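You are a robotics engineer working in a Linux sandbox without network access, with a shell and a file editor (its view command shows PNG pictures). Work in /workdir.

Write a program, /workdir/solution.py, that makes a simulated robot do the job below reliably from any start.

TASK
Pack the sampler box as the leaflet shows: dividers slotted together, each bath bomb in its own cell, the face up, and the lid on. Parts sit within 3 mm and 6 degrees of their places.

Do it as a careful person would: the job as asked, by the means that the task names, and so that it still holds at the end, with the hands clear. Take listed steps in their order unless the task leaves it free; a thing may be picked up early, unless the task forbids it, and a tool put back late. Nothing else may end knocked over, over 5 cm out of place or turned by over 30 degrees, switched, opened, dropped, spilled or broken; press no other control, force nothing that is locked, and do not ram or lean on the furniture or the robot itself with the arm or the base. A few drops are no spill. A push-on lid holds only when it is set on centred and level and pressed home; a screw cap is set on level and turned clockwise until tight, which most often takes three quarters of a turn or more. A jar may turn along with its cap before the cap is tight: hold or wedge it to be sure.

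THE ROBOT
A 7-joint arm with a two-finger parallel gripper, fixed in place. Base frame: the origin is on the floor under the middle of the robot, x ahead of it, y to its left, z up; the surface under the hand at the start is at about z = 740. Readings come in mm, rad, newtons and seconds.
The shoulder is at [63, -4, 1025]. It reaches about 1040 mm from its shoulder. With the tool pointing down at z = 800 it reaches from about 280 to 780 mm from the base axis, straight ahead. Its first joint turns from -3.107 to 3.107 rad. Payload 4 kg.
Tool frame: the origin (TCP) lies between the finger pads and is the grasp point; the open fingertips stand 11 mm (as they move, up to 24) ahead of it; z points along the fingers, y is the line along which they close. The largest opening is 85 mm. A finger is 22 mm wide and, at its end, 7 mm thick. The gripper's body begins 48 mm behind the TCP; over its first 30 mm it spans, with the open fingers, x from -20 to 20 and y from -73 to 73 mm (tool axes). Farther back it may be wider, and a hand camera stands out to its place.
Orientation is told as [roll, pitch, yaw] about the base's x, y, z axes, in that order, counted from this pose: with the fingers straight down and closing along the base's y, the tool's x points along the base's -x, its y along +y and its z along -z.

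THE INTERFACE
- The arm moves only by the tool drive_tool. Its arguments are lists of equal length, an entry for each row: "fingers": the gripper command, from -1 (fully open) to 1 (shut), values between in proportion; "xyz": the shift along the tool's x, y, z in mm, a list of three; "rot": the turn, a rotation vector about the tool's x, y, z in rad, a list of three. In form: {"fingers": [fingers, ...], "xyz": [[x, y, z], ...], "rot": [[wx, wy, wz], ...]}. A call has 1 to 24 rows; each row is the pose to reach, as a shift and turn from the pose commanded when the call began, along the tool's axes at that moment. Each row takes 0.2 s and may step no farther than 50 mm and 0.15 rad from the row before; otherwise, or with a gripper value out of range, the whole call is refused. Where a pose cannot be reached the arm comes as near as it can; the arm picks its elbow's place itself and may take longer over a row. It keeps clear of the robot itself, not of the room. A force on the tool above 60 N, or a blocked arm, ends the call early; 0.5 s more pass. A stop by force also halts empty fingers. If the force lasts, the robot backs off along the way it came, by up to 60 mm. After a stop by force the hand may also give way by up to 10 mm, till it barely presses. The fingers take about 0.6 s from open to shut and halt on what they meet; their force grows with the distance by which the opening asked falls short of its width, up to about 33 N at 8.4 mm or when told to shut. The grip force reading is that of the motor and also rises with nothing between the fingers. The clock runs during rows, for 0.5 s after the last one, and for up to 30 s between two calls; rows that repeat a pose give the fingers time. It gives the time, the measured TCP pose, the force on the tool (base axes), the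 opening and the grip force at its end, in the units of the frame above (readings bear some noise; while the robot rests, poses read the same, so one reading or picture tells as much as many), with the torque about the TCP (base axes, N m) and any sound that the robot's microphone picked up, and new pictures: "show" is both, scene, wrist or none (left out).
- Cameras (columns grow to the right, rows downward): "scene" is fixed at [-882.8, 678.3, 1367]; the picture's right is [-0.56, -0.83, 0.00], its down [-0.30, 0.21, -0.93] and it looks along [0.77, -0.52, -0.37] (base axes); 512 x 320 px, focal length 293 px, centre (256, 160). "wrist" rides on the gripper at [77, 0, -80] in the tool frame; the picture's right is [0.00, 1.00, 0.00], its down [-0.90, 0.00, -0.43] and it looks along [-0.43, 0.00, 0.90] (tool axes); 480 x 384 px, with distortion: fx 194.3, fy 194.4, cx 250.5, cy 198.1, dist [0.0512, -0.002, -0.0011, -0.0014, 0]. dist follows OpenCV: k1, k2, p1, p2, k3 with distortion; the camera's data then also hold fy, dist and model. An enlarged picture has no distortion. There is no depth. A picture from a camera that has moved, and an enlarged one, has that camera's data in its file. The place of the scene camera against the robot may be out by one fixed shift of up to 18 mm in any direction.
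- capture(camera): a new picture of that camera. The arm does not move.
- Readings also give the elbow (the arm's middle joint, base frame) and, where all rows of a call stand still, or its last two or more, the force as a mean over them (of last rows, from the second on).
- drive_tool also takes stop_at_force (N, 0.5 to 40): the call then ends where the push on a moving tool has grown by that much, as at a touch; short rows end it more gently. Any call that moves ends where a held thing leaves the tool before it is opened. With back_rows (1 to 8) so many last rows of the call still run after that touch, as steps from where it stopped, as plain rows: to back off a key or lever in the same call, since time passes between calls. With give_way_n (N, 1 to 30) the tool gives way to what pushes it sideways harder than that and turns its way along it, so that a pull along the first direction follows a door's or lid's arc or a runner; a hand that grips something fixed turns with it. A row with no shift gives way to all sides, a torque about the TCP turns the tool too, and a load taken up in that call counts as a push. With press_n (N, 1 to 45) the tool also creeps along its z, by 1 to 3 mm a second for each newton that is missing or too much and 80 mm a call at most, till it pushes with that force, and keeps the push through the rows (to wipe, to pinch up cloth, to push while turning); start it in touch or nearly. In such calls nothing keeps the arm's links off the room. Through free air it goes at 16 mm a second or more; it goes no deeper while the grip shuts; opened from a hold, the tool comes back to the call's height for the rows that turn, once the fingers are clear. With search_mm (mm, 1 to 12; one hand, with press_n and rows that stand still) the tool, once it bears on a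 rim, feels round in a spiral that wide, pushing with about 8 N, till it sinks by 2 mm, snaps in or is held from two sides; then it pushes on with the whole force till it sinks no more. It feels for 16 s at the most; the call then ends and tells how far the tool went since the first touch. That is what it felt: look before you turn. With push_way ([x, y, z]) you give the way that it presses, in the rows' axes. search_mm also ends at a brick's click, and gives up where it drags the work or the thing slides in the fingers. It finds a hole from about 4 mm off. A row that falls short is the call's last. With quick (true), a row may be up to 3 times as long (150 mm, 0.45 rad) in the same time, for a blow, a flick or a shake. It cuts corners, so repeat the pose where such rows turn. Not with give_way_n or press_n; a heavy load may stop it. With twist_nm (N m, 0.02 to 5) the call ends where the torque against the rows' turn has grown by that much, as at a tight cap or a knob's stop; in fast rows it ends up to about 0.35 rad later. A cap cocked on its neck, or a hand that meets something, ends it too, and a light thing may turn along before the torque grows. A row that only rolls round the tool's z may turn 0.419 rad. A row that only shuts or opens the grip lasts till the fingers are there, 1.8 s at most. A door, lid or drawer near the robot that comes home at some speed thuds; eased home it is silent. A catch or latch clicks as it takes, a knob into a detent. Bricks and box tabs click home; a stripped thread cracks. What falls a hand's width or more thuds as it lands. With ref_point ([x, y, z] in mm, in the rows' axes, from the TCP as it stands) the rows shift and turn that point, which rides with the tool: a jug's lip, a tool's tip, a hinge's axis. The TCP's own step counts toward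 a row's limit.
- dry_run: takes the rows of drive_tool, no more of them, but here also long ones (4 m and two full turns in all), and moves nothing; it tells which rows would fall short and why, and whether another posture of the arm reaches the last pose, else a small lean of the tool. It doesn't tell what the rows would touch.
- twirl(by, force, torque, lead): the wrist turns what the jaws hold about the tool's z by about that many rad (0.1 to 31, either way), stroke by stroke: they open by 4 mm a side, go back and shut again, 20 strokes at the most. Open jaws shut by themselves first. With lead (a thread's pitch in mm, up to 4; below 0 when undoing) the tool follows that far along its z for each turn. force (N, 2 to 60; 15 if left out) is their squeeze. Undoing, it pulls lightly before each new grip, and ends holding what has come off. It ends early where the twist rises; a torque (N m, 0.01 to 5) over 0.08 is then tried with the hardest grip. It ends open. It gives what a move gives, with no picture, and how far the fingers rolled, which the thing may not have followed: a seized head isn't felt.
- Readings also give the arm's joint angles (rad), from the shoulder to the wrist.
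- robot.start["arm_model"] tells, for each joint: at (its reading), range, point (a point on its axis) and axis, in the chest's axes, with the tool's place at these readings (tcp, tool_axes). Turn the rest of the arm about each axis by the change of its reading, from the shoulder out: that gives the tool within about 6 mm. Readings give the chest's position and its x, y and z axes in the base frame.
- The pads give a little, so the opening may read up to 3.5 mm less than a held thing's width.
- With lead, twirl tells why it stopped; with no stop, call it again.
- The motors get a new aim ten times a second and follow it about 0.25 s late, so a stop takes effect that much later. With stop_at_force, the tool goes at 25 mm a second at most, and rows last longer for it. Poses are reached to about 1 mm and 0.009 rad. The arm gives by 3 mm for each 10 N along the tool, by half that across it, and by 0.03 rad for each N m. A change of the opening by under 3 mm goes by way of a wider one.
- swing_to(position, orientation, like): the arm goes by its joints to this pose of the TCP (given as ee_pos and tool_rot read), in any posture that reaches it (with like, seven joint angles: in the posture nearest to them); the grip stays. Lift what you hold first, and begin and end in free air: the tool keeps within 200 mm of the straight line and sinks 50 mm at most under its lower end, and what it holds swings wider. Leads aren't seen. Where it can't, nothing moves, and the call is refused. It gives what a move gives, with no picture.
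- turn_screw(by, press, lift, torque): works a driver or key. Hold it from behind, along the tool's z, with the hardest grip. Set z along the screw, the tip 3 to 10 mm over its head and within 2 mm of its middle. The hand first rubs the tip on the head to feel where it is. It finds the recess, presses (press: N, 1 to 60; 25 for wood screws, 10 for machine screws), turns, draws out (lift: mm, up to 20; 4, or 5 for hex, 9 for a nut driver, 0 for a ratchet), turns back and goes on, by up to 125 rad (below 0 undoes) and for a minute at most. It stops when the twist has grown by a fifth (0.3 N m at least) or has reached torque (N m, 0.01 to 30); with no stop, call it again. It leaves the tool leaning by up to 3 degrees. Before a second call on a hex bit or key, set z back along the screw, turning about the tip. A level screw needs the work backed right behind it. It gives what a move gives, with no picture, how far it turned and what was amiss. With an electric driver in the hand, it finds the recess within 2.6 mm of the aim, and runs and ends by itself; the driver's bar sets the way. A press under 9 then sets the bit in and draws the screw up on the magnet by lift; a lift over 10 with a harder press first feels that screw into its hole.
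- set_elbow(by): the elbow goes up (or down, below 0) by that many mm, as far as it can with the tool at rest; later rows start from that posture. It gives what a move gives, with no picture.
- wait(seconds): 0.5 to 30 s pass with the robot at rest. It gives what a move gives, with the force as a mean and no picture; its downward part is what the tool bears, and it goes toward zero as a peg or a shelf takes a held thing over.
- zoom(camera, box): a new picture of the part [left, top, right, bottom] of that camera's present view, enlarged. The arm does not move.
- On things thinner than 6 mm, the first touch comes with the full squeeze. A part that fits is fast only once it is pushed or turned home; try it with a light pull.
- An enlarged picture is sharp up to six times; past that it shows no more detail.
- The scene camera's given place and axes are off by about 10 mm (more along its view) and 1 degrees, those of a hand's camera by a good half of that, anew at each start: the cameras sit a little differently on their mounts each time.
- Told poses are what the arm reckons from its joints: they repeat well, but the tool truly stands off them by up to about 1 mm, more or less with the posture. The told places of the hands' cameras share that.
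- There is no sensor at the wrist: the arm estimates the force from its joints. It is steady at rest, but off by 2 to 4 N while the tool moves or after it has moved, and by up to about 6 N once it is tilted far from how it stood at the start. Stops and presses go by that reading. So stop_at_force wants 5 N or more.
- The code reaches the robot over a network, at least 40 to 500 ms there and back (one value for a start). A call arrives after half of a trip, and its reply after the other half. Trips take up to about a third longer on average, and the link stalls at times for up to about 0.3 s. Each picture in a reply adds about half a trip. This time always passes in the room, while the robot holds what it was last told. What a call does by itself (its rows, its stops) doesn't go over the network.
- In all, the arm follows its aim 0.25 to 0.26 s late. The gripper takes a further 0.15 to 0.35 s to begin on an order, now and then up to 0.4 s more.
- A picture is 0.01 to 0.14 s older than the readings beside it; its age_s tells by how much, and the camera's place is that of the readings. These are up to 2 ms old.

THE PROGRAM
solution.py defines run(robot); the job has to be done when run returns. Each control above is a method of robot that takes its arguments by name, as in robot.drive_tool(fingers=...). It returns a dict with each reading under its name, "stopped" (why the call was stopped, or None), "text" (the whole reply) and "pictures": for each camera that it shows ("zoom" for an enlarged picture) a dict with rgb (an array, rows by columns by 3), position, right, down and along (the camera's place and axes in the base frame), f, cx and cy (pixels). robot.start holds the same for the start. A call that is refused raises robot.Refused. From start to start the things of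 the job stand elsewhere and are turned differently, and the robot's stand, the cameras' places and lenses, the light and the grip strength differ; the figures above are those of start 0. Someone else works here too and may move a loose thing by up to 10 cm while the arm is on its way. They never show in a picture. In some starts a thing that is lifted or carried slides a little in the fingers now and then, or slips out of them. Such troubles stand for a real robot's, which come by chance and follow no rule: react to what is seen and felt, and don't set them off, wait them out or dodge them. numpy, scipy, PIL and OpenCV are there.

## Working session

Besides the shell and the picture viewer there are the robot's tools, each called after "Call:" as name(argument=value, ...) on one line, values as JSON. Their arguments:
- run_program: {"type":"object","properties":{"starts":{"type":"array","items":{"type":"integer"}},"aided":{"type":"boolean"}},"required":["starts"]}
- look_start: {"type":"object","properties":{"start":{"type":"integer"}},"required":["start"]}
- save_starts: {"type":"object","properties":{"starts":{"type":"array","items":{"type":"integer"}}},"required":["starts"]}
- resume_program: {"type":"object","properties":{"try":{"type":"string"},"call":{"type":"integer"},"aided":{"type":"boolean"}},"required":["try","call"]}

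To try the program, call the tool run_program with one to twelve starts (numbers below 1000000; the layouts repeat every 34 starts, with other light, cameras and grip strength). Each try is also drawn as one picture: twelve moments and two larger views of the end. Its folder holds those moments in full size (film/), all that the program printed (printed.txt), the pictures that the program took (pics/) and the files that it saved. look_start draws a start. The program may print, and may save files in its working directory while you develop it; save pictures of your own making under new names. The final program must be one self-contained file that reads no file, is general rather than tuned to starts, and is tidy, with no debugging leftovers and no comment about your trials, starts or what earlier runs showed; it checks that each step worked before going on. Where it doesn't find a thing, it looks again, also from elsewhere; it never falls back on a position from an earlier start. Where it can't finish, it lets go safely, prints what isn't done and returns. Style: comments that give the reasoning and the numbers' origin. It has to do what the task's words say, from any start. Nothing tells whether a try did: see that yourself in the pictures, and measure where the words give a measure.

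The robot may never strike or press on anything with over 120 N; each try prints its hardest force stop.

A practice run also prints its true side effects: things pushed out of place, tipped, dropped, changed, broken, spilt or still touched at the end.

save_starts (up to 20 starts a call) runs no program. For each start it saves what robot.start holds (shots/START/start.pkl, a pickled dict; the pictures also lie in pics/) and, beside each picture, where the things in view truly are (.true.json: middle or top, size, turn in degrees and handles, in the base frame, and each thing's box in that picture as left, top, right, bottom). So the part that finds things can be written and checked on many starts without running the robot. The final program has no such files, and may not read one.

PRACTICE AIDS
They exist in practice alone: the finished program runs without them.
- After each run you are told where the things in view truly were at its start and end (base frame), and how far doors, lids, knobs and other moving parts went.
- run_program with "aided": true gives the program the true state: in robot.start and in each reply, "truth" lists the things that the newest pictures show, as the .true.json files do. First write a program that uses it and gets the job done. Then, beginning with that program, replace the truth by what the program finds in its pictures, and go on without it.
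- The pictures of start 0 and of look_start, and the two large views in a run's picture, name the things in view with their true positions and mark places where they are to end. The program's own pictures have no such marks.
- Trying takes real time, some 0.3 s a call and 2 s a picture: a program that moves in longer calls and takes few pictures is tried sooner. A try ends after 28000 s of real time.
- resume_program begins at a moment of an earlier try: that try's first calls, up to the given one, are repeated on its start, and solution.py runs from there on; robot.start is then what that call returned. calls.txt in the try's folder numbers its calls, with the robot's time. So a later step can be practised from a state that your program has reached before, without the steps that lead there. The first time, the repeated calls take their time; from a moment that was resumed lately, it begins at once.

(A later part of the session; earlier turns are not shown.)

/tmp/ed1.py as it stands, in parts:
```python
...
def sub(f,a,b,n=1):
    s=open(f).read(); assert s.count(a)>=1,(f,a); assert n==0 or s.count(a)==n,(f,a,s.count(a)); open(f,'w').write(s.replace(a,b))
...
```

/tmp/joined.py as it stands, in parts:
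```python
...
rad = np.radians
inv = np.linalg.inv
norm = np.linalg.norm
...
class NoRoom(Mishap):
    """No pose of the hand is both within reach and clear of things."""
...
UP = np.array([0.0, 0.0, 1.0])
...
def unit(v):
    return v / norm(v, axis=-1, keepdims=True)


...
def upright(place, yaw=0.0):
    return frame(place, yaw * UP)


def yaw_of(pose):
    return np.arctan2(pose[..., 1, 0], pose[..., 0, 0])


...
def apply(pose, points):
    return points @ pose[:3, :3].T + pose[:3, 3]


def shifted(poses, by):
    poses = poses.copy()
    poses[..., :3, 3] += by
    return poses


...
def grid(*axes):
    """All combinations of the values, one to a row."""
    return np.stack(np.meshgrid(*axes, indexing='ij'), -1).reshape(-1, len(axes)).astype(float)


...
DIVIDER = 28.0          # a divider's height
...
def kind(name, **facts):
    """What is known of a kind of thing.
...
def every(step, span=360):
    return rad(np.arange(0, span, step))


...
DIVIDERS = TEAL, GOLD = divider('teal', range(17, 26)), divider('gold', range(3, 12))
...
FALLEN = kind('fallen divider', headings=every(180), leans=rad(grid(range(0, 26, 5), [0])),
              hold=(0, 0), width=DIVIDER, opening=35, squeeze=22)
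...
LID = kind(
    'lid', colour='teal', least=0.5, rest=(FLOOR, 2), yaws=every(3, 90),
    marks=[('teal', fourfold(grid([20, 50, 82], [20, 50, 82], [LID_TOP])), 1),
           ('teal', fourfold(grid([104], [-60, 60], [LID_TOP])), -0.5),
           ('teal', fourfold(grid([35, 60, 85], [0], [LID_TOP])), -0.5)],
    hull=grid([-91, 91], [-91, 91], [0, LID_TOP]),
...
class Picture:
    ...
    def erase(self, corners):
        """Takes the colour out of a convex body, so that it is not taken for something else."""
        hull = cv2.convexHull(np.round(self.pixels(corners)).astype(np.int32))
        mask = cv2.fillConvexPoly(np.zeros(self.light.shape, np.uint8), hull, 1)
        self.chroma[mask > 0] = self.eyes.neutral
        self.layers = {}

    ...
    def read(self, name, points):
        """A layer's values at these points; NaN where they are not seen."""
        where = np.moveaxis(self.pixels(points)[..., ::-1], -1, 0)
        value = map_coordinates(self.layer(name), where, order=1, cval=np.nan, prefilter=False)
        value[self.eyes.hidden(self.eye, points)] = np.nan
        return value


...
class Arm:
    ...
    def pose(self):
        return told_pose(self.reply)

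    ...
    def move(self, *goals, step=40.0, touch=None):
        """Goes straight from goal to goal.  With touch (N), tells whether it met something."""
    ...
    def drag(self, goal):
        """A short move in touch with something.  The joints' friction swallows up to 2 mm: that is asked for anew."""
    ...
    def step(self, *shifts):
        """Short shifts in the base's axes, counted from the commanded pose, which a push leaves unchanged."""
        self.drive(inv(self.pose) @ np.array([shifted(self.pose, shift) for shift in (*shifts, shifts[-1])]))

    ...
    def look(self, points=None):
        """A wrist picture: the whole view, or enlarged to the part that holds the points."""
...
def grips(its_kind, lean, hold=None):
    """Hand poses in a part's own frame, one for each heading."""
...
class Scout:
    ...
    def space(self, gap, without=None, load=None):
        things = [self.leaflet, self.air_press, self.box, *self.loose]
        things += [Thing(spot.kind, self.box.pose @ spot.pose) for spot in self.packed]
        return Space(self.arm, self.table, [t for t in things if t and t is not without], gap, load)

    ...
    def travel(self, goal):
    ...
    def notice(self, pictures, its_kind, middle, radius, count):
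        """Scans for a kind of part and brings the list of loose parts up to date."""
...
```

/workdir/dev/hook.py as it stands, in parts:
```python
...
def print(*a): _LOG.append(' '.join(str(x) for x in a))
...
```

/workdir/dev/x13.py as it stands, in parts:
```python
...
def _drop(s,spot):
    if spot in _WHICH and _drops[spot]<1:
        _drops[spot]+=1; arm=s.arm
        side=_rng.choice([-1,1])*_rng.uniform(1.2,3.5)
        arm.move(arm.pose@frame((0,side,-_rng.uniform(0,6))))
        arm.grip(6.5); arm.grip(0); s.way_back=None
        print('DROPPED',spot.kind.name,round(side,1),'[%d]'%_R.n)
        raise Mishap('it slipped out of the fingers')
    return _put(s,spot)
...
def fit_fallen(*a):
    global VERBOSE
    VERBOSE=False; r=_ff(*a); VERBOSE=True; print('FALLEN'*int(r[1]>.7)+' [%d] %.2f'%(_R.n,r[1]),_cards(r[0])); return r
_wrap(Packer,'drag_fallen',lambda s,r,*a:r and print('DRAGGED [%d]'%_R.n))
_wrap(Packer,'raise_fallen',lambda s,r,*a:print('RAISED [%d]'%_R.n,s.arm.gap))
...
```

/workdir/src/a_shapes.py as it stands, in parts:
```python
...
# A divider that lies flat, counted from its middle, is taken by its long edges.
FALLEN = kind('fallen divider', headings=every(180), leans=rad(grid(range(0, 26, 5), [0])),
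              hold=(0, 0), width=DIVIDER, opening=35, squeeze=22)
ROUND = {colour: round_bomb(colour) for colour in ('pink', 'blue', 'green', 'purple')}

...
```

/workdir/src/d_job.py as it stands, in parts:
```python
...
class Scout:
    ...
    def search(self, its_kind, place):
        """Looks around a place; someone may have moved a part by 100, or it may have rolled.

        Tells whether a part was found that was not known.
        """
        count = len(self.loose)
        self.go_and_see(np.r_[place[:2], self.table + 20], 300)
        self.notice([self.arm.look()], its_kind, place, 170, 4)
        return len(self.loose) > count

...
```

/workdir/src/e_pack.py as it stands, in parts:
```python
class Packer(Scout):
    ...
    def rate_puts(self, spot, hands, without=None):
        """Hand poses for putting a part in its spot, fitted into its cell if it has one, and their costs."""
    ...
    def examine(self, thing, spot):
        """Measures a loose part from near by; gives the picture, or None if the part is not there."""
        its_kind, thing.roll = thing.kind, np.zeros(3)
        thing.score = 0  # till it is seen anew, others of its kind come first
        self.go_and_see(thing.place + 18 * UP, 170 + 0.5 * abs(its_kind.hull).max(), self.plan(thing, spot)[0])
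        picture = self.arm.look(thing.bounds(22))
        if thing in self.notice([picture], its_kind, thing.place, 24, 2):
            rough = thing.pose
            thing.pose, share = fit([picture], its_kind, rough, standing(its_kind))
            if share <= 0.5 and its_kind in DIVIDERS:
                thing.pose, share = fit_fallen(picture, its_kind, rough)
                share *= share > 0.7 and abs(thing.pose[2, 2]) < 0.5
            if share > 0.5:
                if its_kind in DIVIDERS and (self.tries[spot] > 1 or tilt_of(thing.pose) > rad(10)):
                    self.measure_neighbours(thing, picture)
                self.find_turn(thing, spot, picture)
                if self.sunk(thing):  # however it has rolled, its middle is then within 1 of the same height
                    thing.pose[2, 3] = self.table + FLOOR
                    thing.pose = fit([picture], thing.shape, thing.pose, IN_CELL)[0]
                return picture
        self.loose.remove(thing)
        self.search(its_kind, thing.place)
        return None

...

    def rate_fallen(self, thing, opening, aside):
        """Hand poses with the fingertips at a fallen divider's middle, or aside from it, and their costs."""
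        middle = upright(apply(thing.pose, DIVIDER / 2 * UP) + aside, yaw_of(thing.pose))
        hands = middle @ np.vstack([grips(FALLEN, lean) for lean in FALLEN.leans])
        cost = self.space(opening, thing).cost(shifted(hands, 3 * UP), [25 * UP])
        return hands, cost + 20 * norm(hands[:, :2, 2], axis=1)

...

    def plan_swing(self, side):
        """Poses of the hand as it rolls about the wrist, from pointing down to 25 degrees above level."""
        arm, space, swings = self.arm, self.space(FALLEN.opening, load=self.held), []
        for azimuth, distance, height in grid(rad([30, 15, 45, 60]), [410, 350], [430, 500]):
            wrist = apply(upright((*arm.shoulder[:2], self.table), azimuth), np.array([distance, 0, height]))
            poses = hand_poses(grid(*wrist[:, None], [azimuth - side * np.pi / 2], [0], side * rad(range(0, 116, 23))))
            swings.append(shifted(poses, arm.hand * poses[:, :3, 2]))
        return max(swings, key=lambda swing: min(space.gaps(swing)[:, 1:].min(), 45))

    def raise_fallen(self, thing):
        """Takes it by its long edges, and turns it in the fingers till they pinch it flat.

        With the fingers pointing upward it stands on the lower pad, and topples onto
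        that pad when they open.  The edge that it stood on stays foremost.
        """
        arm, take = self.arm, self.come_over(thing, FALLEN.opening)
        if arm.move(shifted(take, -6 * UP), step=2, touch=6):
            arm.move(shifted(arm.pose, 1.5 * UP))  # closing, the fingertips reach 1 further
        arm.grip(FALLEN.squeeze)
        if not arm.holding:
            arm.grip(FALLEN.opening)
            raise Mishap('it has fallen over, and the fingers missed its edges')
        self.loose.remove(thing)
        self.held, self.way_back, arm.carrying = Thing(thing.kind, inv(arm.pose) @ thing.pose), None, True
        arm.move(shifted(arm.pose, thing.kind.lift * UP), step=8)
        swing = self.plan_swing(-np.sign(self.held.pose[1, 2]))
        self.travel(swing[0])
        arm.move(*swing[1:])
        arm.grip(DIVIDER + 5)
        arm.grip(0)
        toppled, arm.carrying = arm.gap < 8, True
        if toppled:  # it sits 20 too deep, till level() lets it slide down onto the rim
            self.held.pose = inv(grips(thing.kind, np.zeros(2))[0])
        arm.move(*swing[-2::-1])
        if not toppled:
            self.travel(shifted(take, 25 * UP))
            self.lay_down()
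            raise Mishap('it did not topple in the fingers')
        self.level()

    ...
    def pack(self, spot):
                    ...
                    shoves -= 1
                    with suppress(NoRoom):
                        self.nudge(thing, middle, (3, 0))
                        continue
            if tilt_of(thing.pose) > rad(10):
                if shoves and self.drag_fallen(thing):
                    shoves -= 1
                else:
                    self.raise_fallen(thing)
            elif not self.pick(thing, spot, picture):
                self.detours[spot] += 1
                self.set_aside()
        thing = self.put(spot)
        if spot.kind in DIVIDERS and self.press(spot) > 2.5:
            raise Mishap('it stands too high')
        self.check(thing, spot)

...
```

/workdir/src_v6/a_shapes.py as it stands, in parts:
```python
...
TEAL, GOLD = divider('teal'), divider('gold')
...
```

```bash
cd /workdir; cat > /tmp/e2.py <<'E'
exec(open('/tmp/ed1.py').read())
E='/workdir/src/e_pack.py'
s=open(E).read(); i=s.index('    def rate_fallen('); j=s.index('    def plan_swing(')
s=s[:i]+'''    def rate_fallen(self, thing, leans, opening, aside):
        """Hand poses with the fingertips at a fallen divider's middle, or aside from it, and their costs."""
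        middle = upright(apply(thing.pose, DIVIDER / 2 * UP) + aside, yaw_of(thing.pose))
        hands = middle @ np.vstack([grips(FALLEN, lean) for lean in leans])
        cost = self.space(opening, thing).cost(shifted(hands, 3 * UP), [25 * UP])
        return hands, cost + 20 * abs(hands[:, 2, 0])

    def come_over(self, thing, leans, opening, aside=0):
        """Goes to just above the best of those poses, and gives it."""
        hands, cost = self.rate_fallen(thing, leans, opening, aside)
        if cost.min() == np.inf:
            thing.score = 0  # another of its kind, if there is one, is tried next
            raise NoRoom('it has fallen over where the hand finds no room')
        self.arm.asked = opening
        self.travel(shifted(hands[cost.argmin()], 25 * UP))
        return hands[cost.argmin()]

    def drag_fallen(self, thing):
        """In the rack it may lie on the pan's rim, or too near a neighbour for a finger.

        Drags it onto the blocks of a free slot, which bear it up to 4 off their middle.
        Tells whether there was need to.
        """
        arm, middle = self.arm, apply(thing.pose, DIVIDER / 2 * UP)
        across = unit(np.cross(UP, thing.pose[:3, 0]))
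        slots = [(old.place - middle) @ across for old in self.vacated
                 if old.kind in DIVIDERS and norm(old.place - middle) < 45]
        ways = [(slot + off) * across for slot in slots for off in range(-4, 5) if abs(slot + off) > 2.5]
        if not slots or min(slots) - 4.5 < 0 < max(slots) + 4.5:  # it is clear of the rim
            ways.append(np.zeros(3))

        def cost(way):
            return min(self.rate_fallen(thing, thing.kind.leans, FALLEN.opening + 2, way)[1].min(), 100) + norm(way)

        way = min(ways, key=cost)
        if not way.any():
            return False
        start = self.come_over(thing, thing.kind.leans, 0, 4 * unit(way))
        arm.move(shifted(start, 8 * UP), shifted(start, -8 * UP), step=2, touch=6)
        arm.step(-2.5 * UP)  # about 8 N
        arm.drag(shifted(arm.pose, way))
        arm.step(4 * UP, 10 * UP, 25 * UP)
        thing.pose = shifted(thing.pose, way)
        return True

'''+s[j:]
open(E,'w').write(s)
sub(E,"    def raise_fallen(self, thing):","    def raise_fallen(self, thing, spot):")
sub(E,"self.raise_fallen(thing)","self.raise_fallen(thing, spot)")
sub(E,'''        that pad when they open.  The edge that it stood on stays foremost.
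        """
        arm, take = self.arm, self.come_over(thing, FALLEN.opening)
''','''        that pad when they open.  The edge that it stood on stays foremost, and the lean is kept.
        """
        leans = [lean for lean in thing.kind.leans
                 if self.rate_puts(spot, self.box.pose @ spot.pose @ grips(thing.kind, lean), thing)[1].min() < np.inf]
        arm, take = self.arm, self.come_over(thing, leans or thing.kind.leans, FALLEN.opening)
''')
sub(E,"inv(grips(thing.kind, np.zeros(2))[0])","inv(grips(thing.kind, np.arcsin([take[2, 0], 0]))[0])")
sub(E,"abs(thing.pose[2, 2]) < 0.5","abs(thing.pose[2, 2]) < 0.7")
sub(A,'''FALLEN = kind('fallen divider', headings=every(180), leans=rad(grid(range(0, 26, 5), [0])),
              hold=(0, 0), width=DIVIDER, opening=35, squeeze=22)
''','''FALLEN = kind('fallen divider', headings=every(180), hold=(0, 0), width=DIVIDER, opening=35, squeeze=22)
''')
sub(D,'''        self.notice([self.arm.look()], its_kind, place, 170, 4)
''','''        picture = self.arm.look()
        for lid in [thing for thing in self.loose if thing.kind is LID and its_kind is TEAL]:
            picture.erase(apply(lid.pose, LID.hull * [1.1, 1.1, 1]))  # its edges look like teal dividers
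        self.notice([picture], its_kind, place, 170, 4)
''')
E
python3 /tmp/e2.py; awk 'length>120{print FILENAME": "FNR}' src/*.py
cat > /tmp/t2.py <<'E'
exec(open('/workdir/dev/lib.py').read())
for l in (-15,0,20): 
    g=grips(FALLEN,rad([l,0])); print(np.degrees(np.arcsin(g[:,2,0])))
E
python3 /tmp/t2.py
python3 - <<'E'
s=open('/workdir/dev/x13.py').read()
s=s.replace("TRIES=8","TRIES=5").replace("'FALLEN'*int(r[1]>.7)+","").replace("print('DRAGGED","print('D")
open('/workdir/dev/x13.py','w').write(s)
E
dev/mk.sh "" dev/x13.py
```

```text
[-15. -15.]
[0. 0.]
[20. 20.]
2149 solution.py
```

Call:
run_program(starts=[2,9,43,16,17,18,19,20,21], aided=true)

```text
start 2: the program ran to its end; ended at 407 s after 178 calls; force stops 0; side effects: none; picture: runs/059_start2/film.png
truly, at the start (base frame, mm): sampler box middle [588.0, 300.0, 763.0], turned 140.0 degrees; card divider middle [617.0, -35.0, 758.0], turned -47.0 degrees; card divider middle [641.0, -12.0, 758.0], turned -47.0 degrees; card divider middle [665.0, 10.0, 758.0], turned -47.0 degrees; card divider middle [689.0, 33.0, 758.0], turned -47.0 degrees; mini bath bomb middle [547.0, 594.0, 758.0], turned 156.0 degrees; mini bath bomb middle [454.0, 477.0, 762.0], turned -131.0 degrees; mini face bath bomb middle [264.0, 525.0, 755.0], turned -104.0 degrees; mini bath bomb middle [108.0, 441.0, 758.0], turned -101.0 degrees; mini bath bomb middle [346.0, 463.0, 762.0], turned 64.0 degrees; mini bath bomb middle [397.0, 404.0, 762.0], turned -157.0 degrees; mini bath bomb middle [360.0, 256.0, 758.0], turned 64.0 degrees; sampler lid middle [778.0, 117.0, 765.0], turned -47.0 degrees; bath bomb pan middle [332.0, 452.0, 745.0], turned -45.0 degrees
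truly, at the end (base frame, mm): sampler box middle [589.0, 302.0, 763.0], turned 140.0 degrees; card divider middle [571.0, 281.0, 758.0], turned -40.0 degrees; card divider middle [608.0, 324.0, 758.0], turned -40.0 degrees; card divider middle [568.0, 321.0, 758.0], turned 50.0 degrees; card divider middle [611.0, 285.0, 758.0], turned 50.0 degrees; mini bath bomb middle [454.0, 477.0, 762.0], turned -131.0 degrees; mini bath bomb middle [346.0, 463.0, 762.0], turned 64.0 degrees; mini bath bomb middle [397.0, 404.0, 762.0], turned -157.0 degrees; mini bath bomb middle [360.0, 256.0, 758.0], turned 64.0 degrees; sampler lid middle [760.0, 134.0, 765.0], turned -46.0 degrees; divider pan middle [725.0, 68.0, 747.0], turned -47.0 degrees; sampler leaflet middle [818.0, 419.0, 873.0], turned -48.0 degrees; bath bomb pan middle [332.0, 452.0, 745.0], turned -45.0 degrees
packed 4
DROPPED teal divider -2.3 [40]
D [50]
teal divider: it has fallen over, and the fingers missed its edges
D [66]
RAISED [84] 2.8
DROPPED teal divider -3.5 [107]
DROPPED gold divider 3.5 [138]
nudges 0 detours 0 rolls 0 final 0.12 0.22 0.11 0.13





calls 178 pictures 44 clock 405.0 cpu 19

start 9: the program ran to its end; ended at 470 s after 212 calls; force stops 0; side effects: none; picture: runs/059_start9/film.png
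truly, at the start (base frame, mm): sampler box middle [478.0, 304.0, 763.0], turned 45.0 degrees; card divider middle [615.0, 71.0, 758.0], turned -59.0 degrees; card divider middle [643.0, 88.0, 758.0], turned -59.0 degrees; card divider middle [672.0, 105.0, 758.0], turned -59.0 degrees; card divider middle [700.0, 122.0, 758.0], turned -59.0 degrees; mini bath bomb middle [580.0, 405.0, 761.0], turned -161.0 degrees; mini bath bomb middle [318.0, 387.0, 762.0], turned 96.0 degrees; mini bath bomb middle [468.0, 642.0, 758.0], turned 171.0 degrees; mini face bath bomb middle [420.0, 520.0, 755.0], turned -124.0 degrees; mini bath bomb middle [301.0, 486.0, 762.0], turned -173.0 degrees; mini bath bomb middle [546.0, 462.0, 761.0], turned -146.0 degrees; sampler lid middle [806.0, 185.0, 765.0], turned -59.0 degrees; bath bomb pan middle [332.0, 523.0, 745.0], turned -45.0 degrees; divider pan middle [741.0, 147.0, 747.0], turned -59.0 degrees; sampler leaflet middle [712.0, 527.0, 873.0], turned 44.0 degrees
truly, at the end (base frame, mm): sampler box middle [479.0, 304.0, 763.0], turned 45.0 degrees; card divider middle [459.0, 325.0, 758.0], turned 45.0 degrees; card divider middle [500.0, 285.0, 758.0], turned 45.0 degrees; card divider middle [499.0, 325.0, 758.0], turned -45.0 degrees; card divider middle [460.0, 285.0, 758.0], turned -45.0 degrees; mini bath bomb middle [580.0, 405.0, 761.0], turned -161.0 degrees; mini bath bomb middle [318.0, 387.0, 762.0], turned 96.0 degrees; mini bath bomb middle [243.0, 451.0, 762.0], turned -133.0 degrees; mini bath bomb middle [468.0, 642.0, 758.0], turned 171.0 degrees; mini face bath bomb middle [420.0, 520.0, 755.0], turned -124.0 degrees; mini bath bomb middle [233.0, 359.0, 758.0], turned -137.0 degrees; mini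 bath bomb middle [301.0, 486.0, 762.0], turned -173.0 degrees; mini bath bomb middle [546.0, 462.0, 761.0], turned -146.0 degrees; sampler lid middle [811.0, 187.0, 765.0], turned -59.0 degrees; bath bomb pan middle [332.0, 523.0, 745.0], turned -45.0 degrees; sampler leaflet middle [712.0, 527.0, 873.0], turned 44.0 degrees
packed 4
DROPPED teal divider 2.8 [41]
D [51]
D [59]
RAISED [75] 3.0
DROPPED gold divider 2.1 [116]
D [126]
D [138]
RAISED [154] 3.0
DROPPED gold divider -2.0 [180]
RAISED [200] 3.0
nudges 0 detours 0 rolls 0 final 0.29 0.39 0.39 0.14





calls 212 pictures 47 clock 469.1 cpu 26

start 43: the program ran to its end; ended at 425 s after 202 calls; force stops 0; side effects: none; picture: runs/059_start43/film.png
truly, at the start (base frame, mm): sampler box middle [478.0, 304.0, 763.0], turned 45.0 degrees; card divider middle [700.0, 122.0, 758.0], turned -59.0 degrees; mini bath bomb middle [580.0, 405.0, 761.0], turned -161.0 degrees; mini bath bomb middle [318.0, 387.0, 762.0], turned 96.0 degrees; mini bath bomb middle [243.0, 451.0, 762.0], turned -133.0 degrees; mini face bath bomb middle [420.0, 520.0, 755.0], turned -124.0 degrees; mini bath bomb middle [105.0, 544.0, 758.0], turned 149.0 degrees; mini bath bomb middle [233.0, 359.0, 758.0], turned -137.0 degrees; mini bath bomb middle [301.0, 486.0, 762.0], turned -173.0 degrees; mini bath bomb middle [546.0, 462.0, 761.0], turned -146.0 degrees; sampler lid middle [806.0, 185.0, 765.0], turned -59.0 degrees; bath bomb pan middle [332.0, 523.0, 745.0], turned -45.0 degrees
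truly, at the end (base frame, mm): sampler box middle [478.0, 302.0, 763.0], turned 45.0 degrees; card divider middle [498.0, 282.0, 758.0], turned -135.0 degrees; card divider middle [458.0, 322.0, 758.0], turned 44.0 degrees; card divider middle [498.0, 322.0, 758.0], turned 135.0 degrees; card divider middle [458.0, 282.0, 758.0], turned -45.0 degrees; mini bath bomb middle [580.0, 405.0, 761.0], turned -161.0 degrees; mini bath bomb middle [318.0, 387.0, 762.0], turned 96.0 degrees; mini bath bomb middle [468.0, 642.0, 758.0], turned 171.0 degrees; mini face bath bomb middle [420.0, 520.0, 755.0], turned -124.0 degrees; mini bath bomb middle [233.0, 359.0, 758.0], turned -137.0 degrees; mini bath bomb middle [301.0, 486.0, 762.0], turned -173.0 degrees; mini bath bomb middle [546.0, 462.0, 761.0], turned -146.0 degrees; sampler lid middle [805.0, 185.0, 765.0], turned -59.0 degrees; bath bomb pan middle [332.0, 523.0, 745.0], turned -45.0 degrees; sampler leaflet middle [712.0, 527.0, 873.0], turned 44.0 degrees; divider pan middle [741.0, 146.0, 747.0], turned -59.0 degrees
packed 4
DROPPED teal divider 1.4 [43]
D [53]
D [65]
teal divider: it has fallen over where the hand finds no room
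RAISED [107] 3.1
DROPPED teal divider -1.3 [110]
RAISED [129] 2.9
DROPPED gold divider 2.6 [156]
nudges 0 detours 0 rolls 0 final 0.27 0.35 0.08 0.34





calls 202 pictures 47 clock 425.3 cpu 32

start 16: the program ran to its end; ended at 419 s after 199 calls; force stops 0; side effects: none; picture: runs/059_start16/film.png
truly, at the start (base frame, mm): sampler box middle [676.0, 311.0, 763.0], turned -40.0 degrees; card divider middle [733.0, 5.0, 758.0], turned -45.0 degrees; card divider middle [757.0, 28.0, 758.0], turned -45.0 degrees; card divider middle [780.0, 52.0, 758.0], turned -45.0 degrees; card divider middle [803.0, 75.0, 758.0], turned -45.0 degrees; mini bath bomb middle [523.0, 197.0, 758.0], turned -99.0 degrees; mini bath bomb middle [320.0, 432.0, 762.0], turned 163.0 degrees; mini bath bomb middle [287.0, 621.0, 758.0], turned -56.0 degrees; mini bath bomb middle [484.0, 532.0, 762.0], turned 53.0 degrees; mini face bath bomb middle [228.0, 510.0, 751.0], turned 148.0 degrees; mini bath bomb middle [535.0, 619.0, 759.0], turned -45.0 degrees; mini bath bomb middle [494.0, 274.0, 758.0], turned 165.0 degrees; mini bath bomb middle [457.0, 403.0, 762.0], turned -73.0 degrees; mini bath bomb middle [407.0, 461.0, 762.0], turned -164.0 degrees; sampler lid middle [890.0, 162.0, 765.0], turned -45.0 degrees; bath bomb pan middle [438.0, 487.0, 745.0], turned -45.0 degrees
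truly, at the end (base frame, mm): sampler box middle [678.0, 312.0, 763.0], turned -40.0 degrees; card divider middle [660.0, 290.0, 758.0], turned -40.0 degrees; card divider middle [696.0, 334.0, 758.0], turned -40.0 degrees; card divider middle [657.0, 330.0, 758.0], turned 51.0 degrees; card divider middle [700.0, 293.0, 758.0], turned 50.0 degrees; mini bath bomb middle [523.0, 197.0, 758.0], turned -99.0 degrees; mini bath bomb middle [320.0, 432.0, 762.0], turned 163.0 degrees; mini bath bomb middle [287.0, 621.0, 758.0], turned -56.0 degrees; mini bath bomb middle [484.0, 532.0, 762.0], turned 53.0 degrees; mini face bath bomb middle [228.0, 510.0, 751.0], turned 148.0 degrees; mini bath bomb middle [535.0, 619.0, 759.0], turned -45.0 degrees; mini bath bomb middle [494.0, 274.0, 758.0], turned 165.0 degrees; mini bath bomb middle [457.0, 403.0, 762.0], turned -73.0 degrees; mini bath bomb middle [407.0, 461.0, 762.0], turned -164.0 degrees; sampler lid middle [890.0, 162.0, 765.0], turned -45.0 degrees; divider pan middle [837.0, 109.0, 747.0], turned -45.0 degrees
packed 4
DROPPED teal divider -3.3 [41]
teal divider: it does not go in
DROPPED teal divider -2.3 [90]
RAISED [110] 2.9
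DROPPED gold divider 1.6 [133]
D [143]
D [152]
RAISED [168] 2.9
nudges 0 detours 0 rolls 0 final 0.16 0.33 0.11 0.18





calls 199 pictures 46 clock 418.0 cpu 17

start 17: the program ran to its end; ended at 330 s after 170 calls; force stops 0; side effects: none; picture: runs/059_start17/film.png
truly, at the start (base frame, mm): sampler box middle [598.0, 407.0, 763.0], turned -52.0 degrees; card divider middle [678.0, 117.0, 758.0], turned -47.0 degrees; card divider middle [702.0, 140.0, 758.0], turned -47.0 degrees; card divider middle [726.0, 163.0, 758.0], turned -47.0 degrees; card divider middle [750.0, 185.0, 758.0], turned -47.0 degrees; mini bath bomb middle [421.0, 367.0, 758.0], turned -99.0 degrees; mini bath bomb middle [325.0, 492.0, 762.0], turned -98.0 degrees; mini bath bomb middle [450.0, 466.0, 758.0], turned 41.0 degrees; mini bath bomb middle [271.0, 773.0, 758.0], turned -59.0 degrees; mini face bath bomb middle [368.0, 407.0, 751.0], turned -55.0 degrees; mini bath bomb middle [500.0, 822.0, 758.0], turned 74.0 degrees; mini bath bomb middle [549.0, 242.0, 758.0], turned -34.0 degrees; mini bath bomb middle [380.0, 599.0, 762.0], turned -39.0 degrees; mini bath bomb middle [198.0, 737.0, 758.0], turned 121.0 degrees; sampler lid middle [839.0, 270.0, 765.0], turned -47.0 degrees
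truly, at the end (base frame, mm): sampler box middle [599.0, 407.0, 763.0], turned -51.0 degrees; card divider middle [576.0, 389.0, 758.0], turned -51.0 degrees; card divider middle [621.0, 425.0, 758.0], turned 129.0 degrees; card divider middle [581.0, 429.0, 758.0], turned 38.0 degrees; card divider middle [616.0, 385.0, 758.0], turned 39.0 degrees; mini bath bomb middle [421.0, 367.0, 758.0], turned -99.0 degrees; mini bath bomb middle [325.0, 492.0, 762.0], turned -98.0 degrees; mini bath bomb middle [450.0, 466.0, 758.0], turned 41.0 degrees; mini bath bomb middle [271.0, 773.0, 758.0], turned -59.0 degrees; mini face bath bomb middle [368.0, 407.0, 751.0], turned -55.0 degrees; mini bath bomb middle [500.0, 822.0, 758.0], turned 74.0 degrees; mini bath bomb middle [549.0, 242.0, 758.0], turned -34.0 degrees; mini bath bomb middle [380.0, 599.0, 762.0], turned -39.0 degrees; mini bath bomb middle [198.0, 737.0, 758.0], turned 121.0 degrees; sampler lid middle [839.0, 270.0, 765.0], turned -47.0 degrees; divider pan middle [785.0, 218.0, 747.0], turned -47.0 degrees
packed 4
DROPPED teal divider 2.8 [60]
DROPPED gold divider -2.4 [95]
RAISED [116] 2.9
DROPPED gold divider -2.1 [138]
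RAISED [158] 2.9
nudges 0 detours 0 rolls 0 final 0.33 0.35 0.07 0.22





calls 170 pictures 40 clock 329.7 cpu 14

start 18: the program ran to its end; ended at 472 s after 251 calls; force stops 0; side effects: none; picture: runs/059_start18/film.png
truly, at the start (base frame, mm): sampler box middle [426.0, 230.0, 763.0], turned -6.0 degrees; card divider middle [543.0, -25.0, 758.0], turned -47.0 degrees; card divider middle [567.0, -3.0, 758.0], turned -47.0 degrees; card divider middle [591.0, 20.0, 758.0], turned -47.0 degrees; card divider middle [615.0, 43.0, 758.0], turned -47.0 degrees; mini bath bomb middle [297.0, 441.0, 762.0], turned 125.0 degrees; mini bath bomb middle [73.0, 562.0, 758.0], turned -57.0 degrees; mini bath bomb middle [151.0, 582.0, 758.0], turned 125.0 degrees; mini bath bomb middle [283.0, 324.0, 762.0], turned 19.0 degrees; mini face bath bomb middle [289.0, 578.0, 755.0], turned 170.0 degrees; mini bath bomb middle [185.0, 359.0, 762.0], turned -56.0 degrees; mini bath bomb middle [141.0, 421.0, 762.0], turned -10.0 degrees; mini bath bomb middle [378.0, 459.0, 762.0], turned -125.0 degrees; mini bath bomb middle [521.0, 399.0, 758.0], turned 43.0 degrees; sampler lid middle [704.0, 127.0, 765.0], turned -47.0 degrees; bath bomb pan middle [261.0, 452.0, 745.0], turned -45.0 degrees
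truly, at the end (base frame, mm): sampler box middle [440.0, 257.0, 763.0], turned -7.0 degrees; card divider middle [437.0, 229.0, 758.0], turned -7.0 degrees; card divider middle [444.0, 285.0, 758.0], turned -7.0 degrees; card divider middle [412.0, 260.0, 758.0], turned 83.0 degrees; card divider middle [614.0, 42.0, 758.0], turned -47.0 degrees; mini bath bomb middle [297.0, 441.0, 762.0], turned 125.0 degrees; mini bath bomb middle [73.0, 562.0, 758.0], turned -57.0 degrees; mini bath bomb middle [151.0, 582.0, 758.0], turned 125.0 degrees; mini bath bomb middle [283.0, 324.0, 762.0], turned 19.0 degrees; mini face bath bomb middle [289.0, 578.0, 755.0], turned 170.0 degrees; mini bath bomb middle [185.0, 359.0, 762.0], turned -56.0 degrees; mini bath bomb middle [141.0, 421.0, 762.0], turned -10.0 degrees; mini bath bomb middle [378.0, 459.0, 762.0], turned -125.0 degrees; mini bath bomb middle [521.0, 399.0, 758.0], turned 43.0 degrees; sampler lid middle [703.0, 126.0, 765.0], turned -47.0 degrees; divider pan middle [649.0, 75.0, 747.0], turned -47.0 degrees
packed 3
DROPPED teal divider 2.0 [43]
D [63]
D [72]
RAISED [88] 2.6
DROPPED teal divider 1.3 [115]
D [125]
D [133]
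RAISED [149] 2.6
DROPPED gold divider 1.4 [171]
D [182]
D [195]
gold divider: it has fallen over where the hand finds no room
D [214]
D [222]
RAISED [238] 2.6
nudges 0 detours 0 rolls 0 final 0.09 0.27 0.12





calls 251 pictures 53 clock 471.4 cpu 23

start 19: the program ran to its end; ended at 741 s after 365 calls; force stops 0; side effects: none; picture: runs/059_start19/film.png
truly, at the start (base frame, mm): sampler box middle [410.0, 259.0, 763.0], turned -50.0 degrees; card divider middle [616.0, 6.0, 758.0], turned -42.0 degrees; card divider middle [638.0, 31.0, 758.0], turned -42.0 degrees; card divider middle [660.0, 56.0, 758.0], turned -42.0 degrees; card divider middle [682.0, 80.0, 758.0], turned -42.0 degrees; mini bath bomb middle [351.0, 432.0, 762.0], turned -45.0 degrees; mini bath bomb middle [283.0, 325.0, 762.0], turned 132.0 degrees; mini bath bomb middle [113.0, 570.0, 758.0], turned -55.0 degrees; mini bath bomb middle [194.0, 349.0, 758.0], turned -89.0 degrees; mini bath bomb middle [387.0, 559.0, 762.0], turned -152.0 degrees; mini bath bomb middle [475.0, 448.0, 758.0], turned -118.0 degrees; mini bath bomb middle [558.0, 379.0, 761.0], turned 97.0 degrees; mini bath bomb middle [283.0, 410.0, 762.0], turned 40.0 degrees; sampler lid middle [764.0, 172.0, 765.0], turned -42.0 degrees; divider pan middle [714.0, 116.0, 747.0], turned -42.0 degrees
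truly, at the end (base frame, mm): sampler box middle [409.0, 258.0, 763.0], turned -50.0 degrees; card divider middle [387.0, 239.0, 758.0], turned -50.0 degrees; card divider middle [431.0, 275.0, 758.0], turned -50.0 degrees; card divider middle [391.0, 280.0, 758.0], turned 40.0 degrees; card divider middle [692.0, 92.0, 752.0], turned -42.0 degrees; mini bath bomb middle [351.0, 432.0, 762.0], turned -45.0 degrees; mini bath bomb middle [283.0, 325.0, 762.0], turned 132.0 degrees; mini bath bomb middle [113.0, 570.0, 758.0], turned -55.0 degrees; mini bath bomb middle [194.0, 349.0, 758.0], turned -89.0 degrees; mini bath bomb middle [387.0, 559.0, 762.0], turned -152.0 degrees; mini bath bomb middle [475.0, 448.0, 758.0], turned -118.0 degrees; mini bath bomb middle [558.0, 379.0, 761.0], turned 97.0 degrees; mini bath bomb middle [283.0, 410.0, 762.0], turned 40.0 degrees; sampler lid middle [764.0, 173.0, 765.0], turned -42.0 degrees; bath bomb pan middle [296.0, 487.0, 745.0], turned -45.0 degrees; sampler leaflet middle [698.0, 466.0, 873.0], turned 47.0 degrees
packed 3
DROPPED teal divider -3.3 [42]
DROPPED gold divider 1.5 [92]
D [102]
D [111]
RAISED [127] 2.7
DROPPED gold divider 1.6 [149]
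gold divider: it was not found
gold divider: it was not found
gold divider: it was not found
gold divider: it was not found
nudges 0 detours 0 rolls 0 final 0.23 0.19 0.09





calls 365 pictures 136 clock 741.2 cpu 82

start 20: the program ran to its end; ended at 367 s after 198 calls; force stops 0; side effects: none; picture: runs/059_start20/film.png
truly, at the start (base frame, mm): sampler box middle [680.0, 275.0, 763.0], turned -138.0 degrees; card divider middle [745.0, -86.0, 758.0], turned -45.0 degrees; card divider middle [768.0, -63.0, 758.0], turned -45.0 degrees; card divider middle [792.0, -40.0, 758.0], turned -45.0 degrees; card divider middle [815.0, -16.0, 758.0], turned -45.0 degrees; mini bath bomb middle [464.0, 145.0, 758.0], turned -137.0 degrees; mini bath bomb middle [307.0, 382.0, 762.0], turned 132.0 degrees; mini bath bomb middle [304.0, 564.0, 758.0], turned 40.0 degrees; mini bath bomb middle [334.0, 255.0, 758.0], turned 113.0 degrees; mini face bath bomb middle [514.0, 226.0, 751.0], turned -58.0 degrees; mini bath bomb middle [505.0, 415.0, 762.0], turned -19.0 degrees; mini bath bomb middle [409.0, 397.0, 762.0], turned 69.0 degrees; mini bath bomb middle [460.0, 327.0, 762.0], turned -105.0 degrees; sampler lid middle [903.0, 70.0, 765.0], turned -45.0 degrees; bath bomb pan middle [444.0, 424.0, 745.0], turned -44.0 degrees; red air hose middle [347.0, 701.0, 751.0]
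truly, at the end (base frame, mm): sampler box middle [662.0, 267.0, 763.0], turned -138.0 degrees; card divider middle [637.0, 203.0, 791.0], turned 47.0 degrees; card divider middle [643.0, 288.0, 758.0], turned 42.0 degrees; card divider middle [792.0, -40.0, 758.0], turned -45.0 degrees; card divider middle [815.0, -17.0, 758.0], turned -45.0 degrees; mini bath bomb middle [464.0, 145.0, 758.0], turned -137.0 degrees; mini face bath bomb middle [514.0, 226.0, 751.0], turned -58.0 degrees; mini bath bomb middle [581.0, 105.0, 758.0], turned 161.0 degrees; mini bath bomb middle [460.0, 327.0, 762.0], turned -105.0 degrees; sampler lid middle [903.0, 70.0, 765.0], turned -45.0 degrees; divider pan middle [849.0, 17.0, 747.0], turned -45.0 degrees; bath bomb pan middle [444.0, 424.0, 745.0], turned -44.0 degrees; sampler leaflet middle [875.0, 432.0, 873.0], turned -48.0 degrees
packed 1
DROPPED teal divider 1.3 [41]
D [51]
D [63]
teal divider: it has fallen over where the hand finds no room
RAISED [119] 2.6
DROPPED teal divider 1.7 [122]
teal divider: it stands too high
teal divider: the hand finds no room for it
teal divider: the hand finds no room for it
teal divider: the hand finds no room for it
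nudges 0 detours 0 rolls 0 final 0.25





calls 198 pictures 63 clock 367.1 cpu 30

start 21: the program ran to its end; ended at 732 s after 416 calls; force stops 0; side effects: none; picture: runs/059_start21/film.png
truly, at the start (base frame, mm): sampler box middle [623.0, 267.0, 763.0], turned -130.0 degrees; card divider middle [667.0, -81.0, 758.0], turned -45.0 degrees; card divider middle [691.0, -58.0, 758.0], turned -45.0 degrees; card divider middle [714.0, -34.0, 758.0], turned -45.0 degrees; card divider middle [737.0, -11.0, 758.0], turned -45.0 degrees; mini bath bomb middle [456.0, 119.0, 758.0], turned -79.0 degrees; mini bath bomb middle [182.0, 363.0, 758.0], turned -70.0 degrees; mini bath bomb middle [233.0, 579.0, 758.0], turned 152.0 degrees; mini bath bomb middle [474.0, 561.0, 758.0], turned 31.0 degrees; mini face bath bomb middle [406.0, 640.0, 751.0], turned -69.0 degrees; mini bath bomb middle [404.0, 177.0, 758.0], turned -103.0 degrees; mini bath bomb middle [148.0, 449.0, 758.0], turned -163.0 degrees; mini bath bomb middle [441.0, 466.0, 762.0], turned 86.0 degrees; mini bath bomb middle [330.0, 511.0, 762.0], turned -108.0 degrees; sampler lid middle [823.0, 77.0, 765.0], turned -45.0 degrees; bath bomb pan middle [367.0, 416.0, 745.0], turned -45.0 degrees
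truly, at the end (base frame, mm): sampler box middle [623.0, 267.0, 763.0], turned -130.0 degrees; card divider middle [601.0, 286.0, 758.0], turned 51.0 degrees; card divider middle [645.0, 249.0, 758.0], turned 51.0 degrees; card divider middle [641.0, 290.0, 758.0], turned -40.0 degrees; card divider middle [748.0, 0.0, 752.0], turned -45.0 degrees; mini bath bomb middle [456.0, 119.0, 758.0], turned -79.0 degrees; mini bath bomb middle [182.0, 363.0, 758.0], turned -70.0 degrees; mini bath bomb middle [233.0, 579.0, 758.0], turned 152.0 degrees; mini bath bomb middle [474.0, 561.0, 758.0], turned 31.0 degrees; mini face bath bomb middle [406.0, 640.0, 751.0], turned -69.0 degrees; mini bath bomb middle [404.0, 177.0, 758.0], turned -103.0 degrees; mini bath bomb middle [148.0, 449.0, 758.0], turned -163.0 degrees; mini bath bomb middle [441.0, 466.0, 762.0], turned 86.0 degrees; mini bath bomb middle [330.0, 511.0, 762.0], turned -108.0 degrees; sampler lid middle [823.0, 77.0, 765.0], turned -45.0 degrees; divider pan middle [770.0, 23.0, 747.0], turned -45.0 degrees
packed 3
DROPPED teal divider -1.5 [42]
D [52]
teal divider: it has fallen over, and the fingers missed its edges
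D [66]
teal divider: it has fallen over, and the fingers missed its edges
D [94]
RAISED [113] 2.7
DROPPED gold divider -3.2 [155]
gold divider: it does not go in
DROPPED gold divider 2.1 [204]
gold divider: it was not found
gold divider: it was not found
gold divider: it was not found
gold divider: it was not found
nudges 0 detours 0 rolls 0 final 0.14 0.17 0.35





calls 416 pictures 149 clock 731.7 cpu 80
```

```bash
cd /workdir && ls && wc -l src/*.py && cp -r src src_v7 && cat src/[a-e]_*.py > plain_v7.py && awk 'length>120' plain_v7.py | head && python3 -m pyflakes plain_v7.py 2>&1 | head
```

```text
__pycache__
dev
pics
plain_049.py
plain_054.py
plain_v6.py
runs
shots
solution.py
src
src_v1
src_v2
src_v3
src_v4
src_v5
src_v6
start0
   415 src/a_shapes.py
   309 src/b_vision.py
   277 src/c_arm.py
   340 src/d_job.py
   656 src/e_pack.py
  1997 total
python3.13: No module named pyflakes
```

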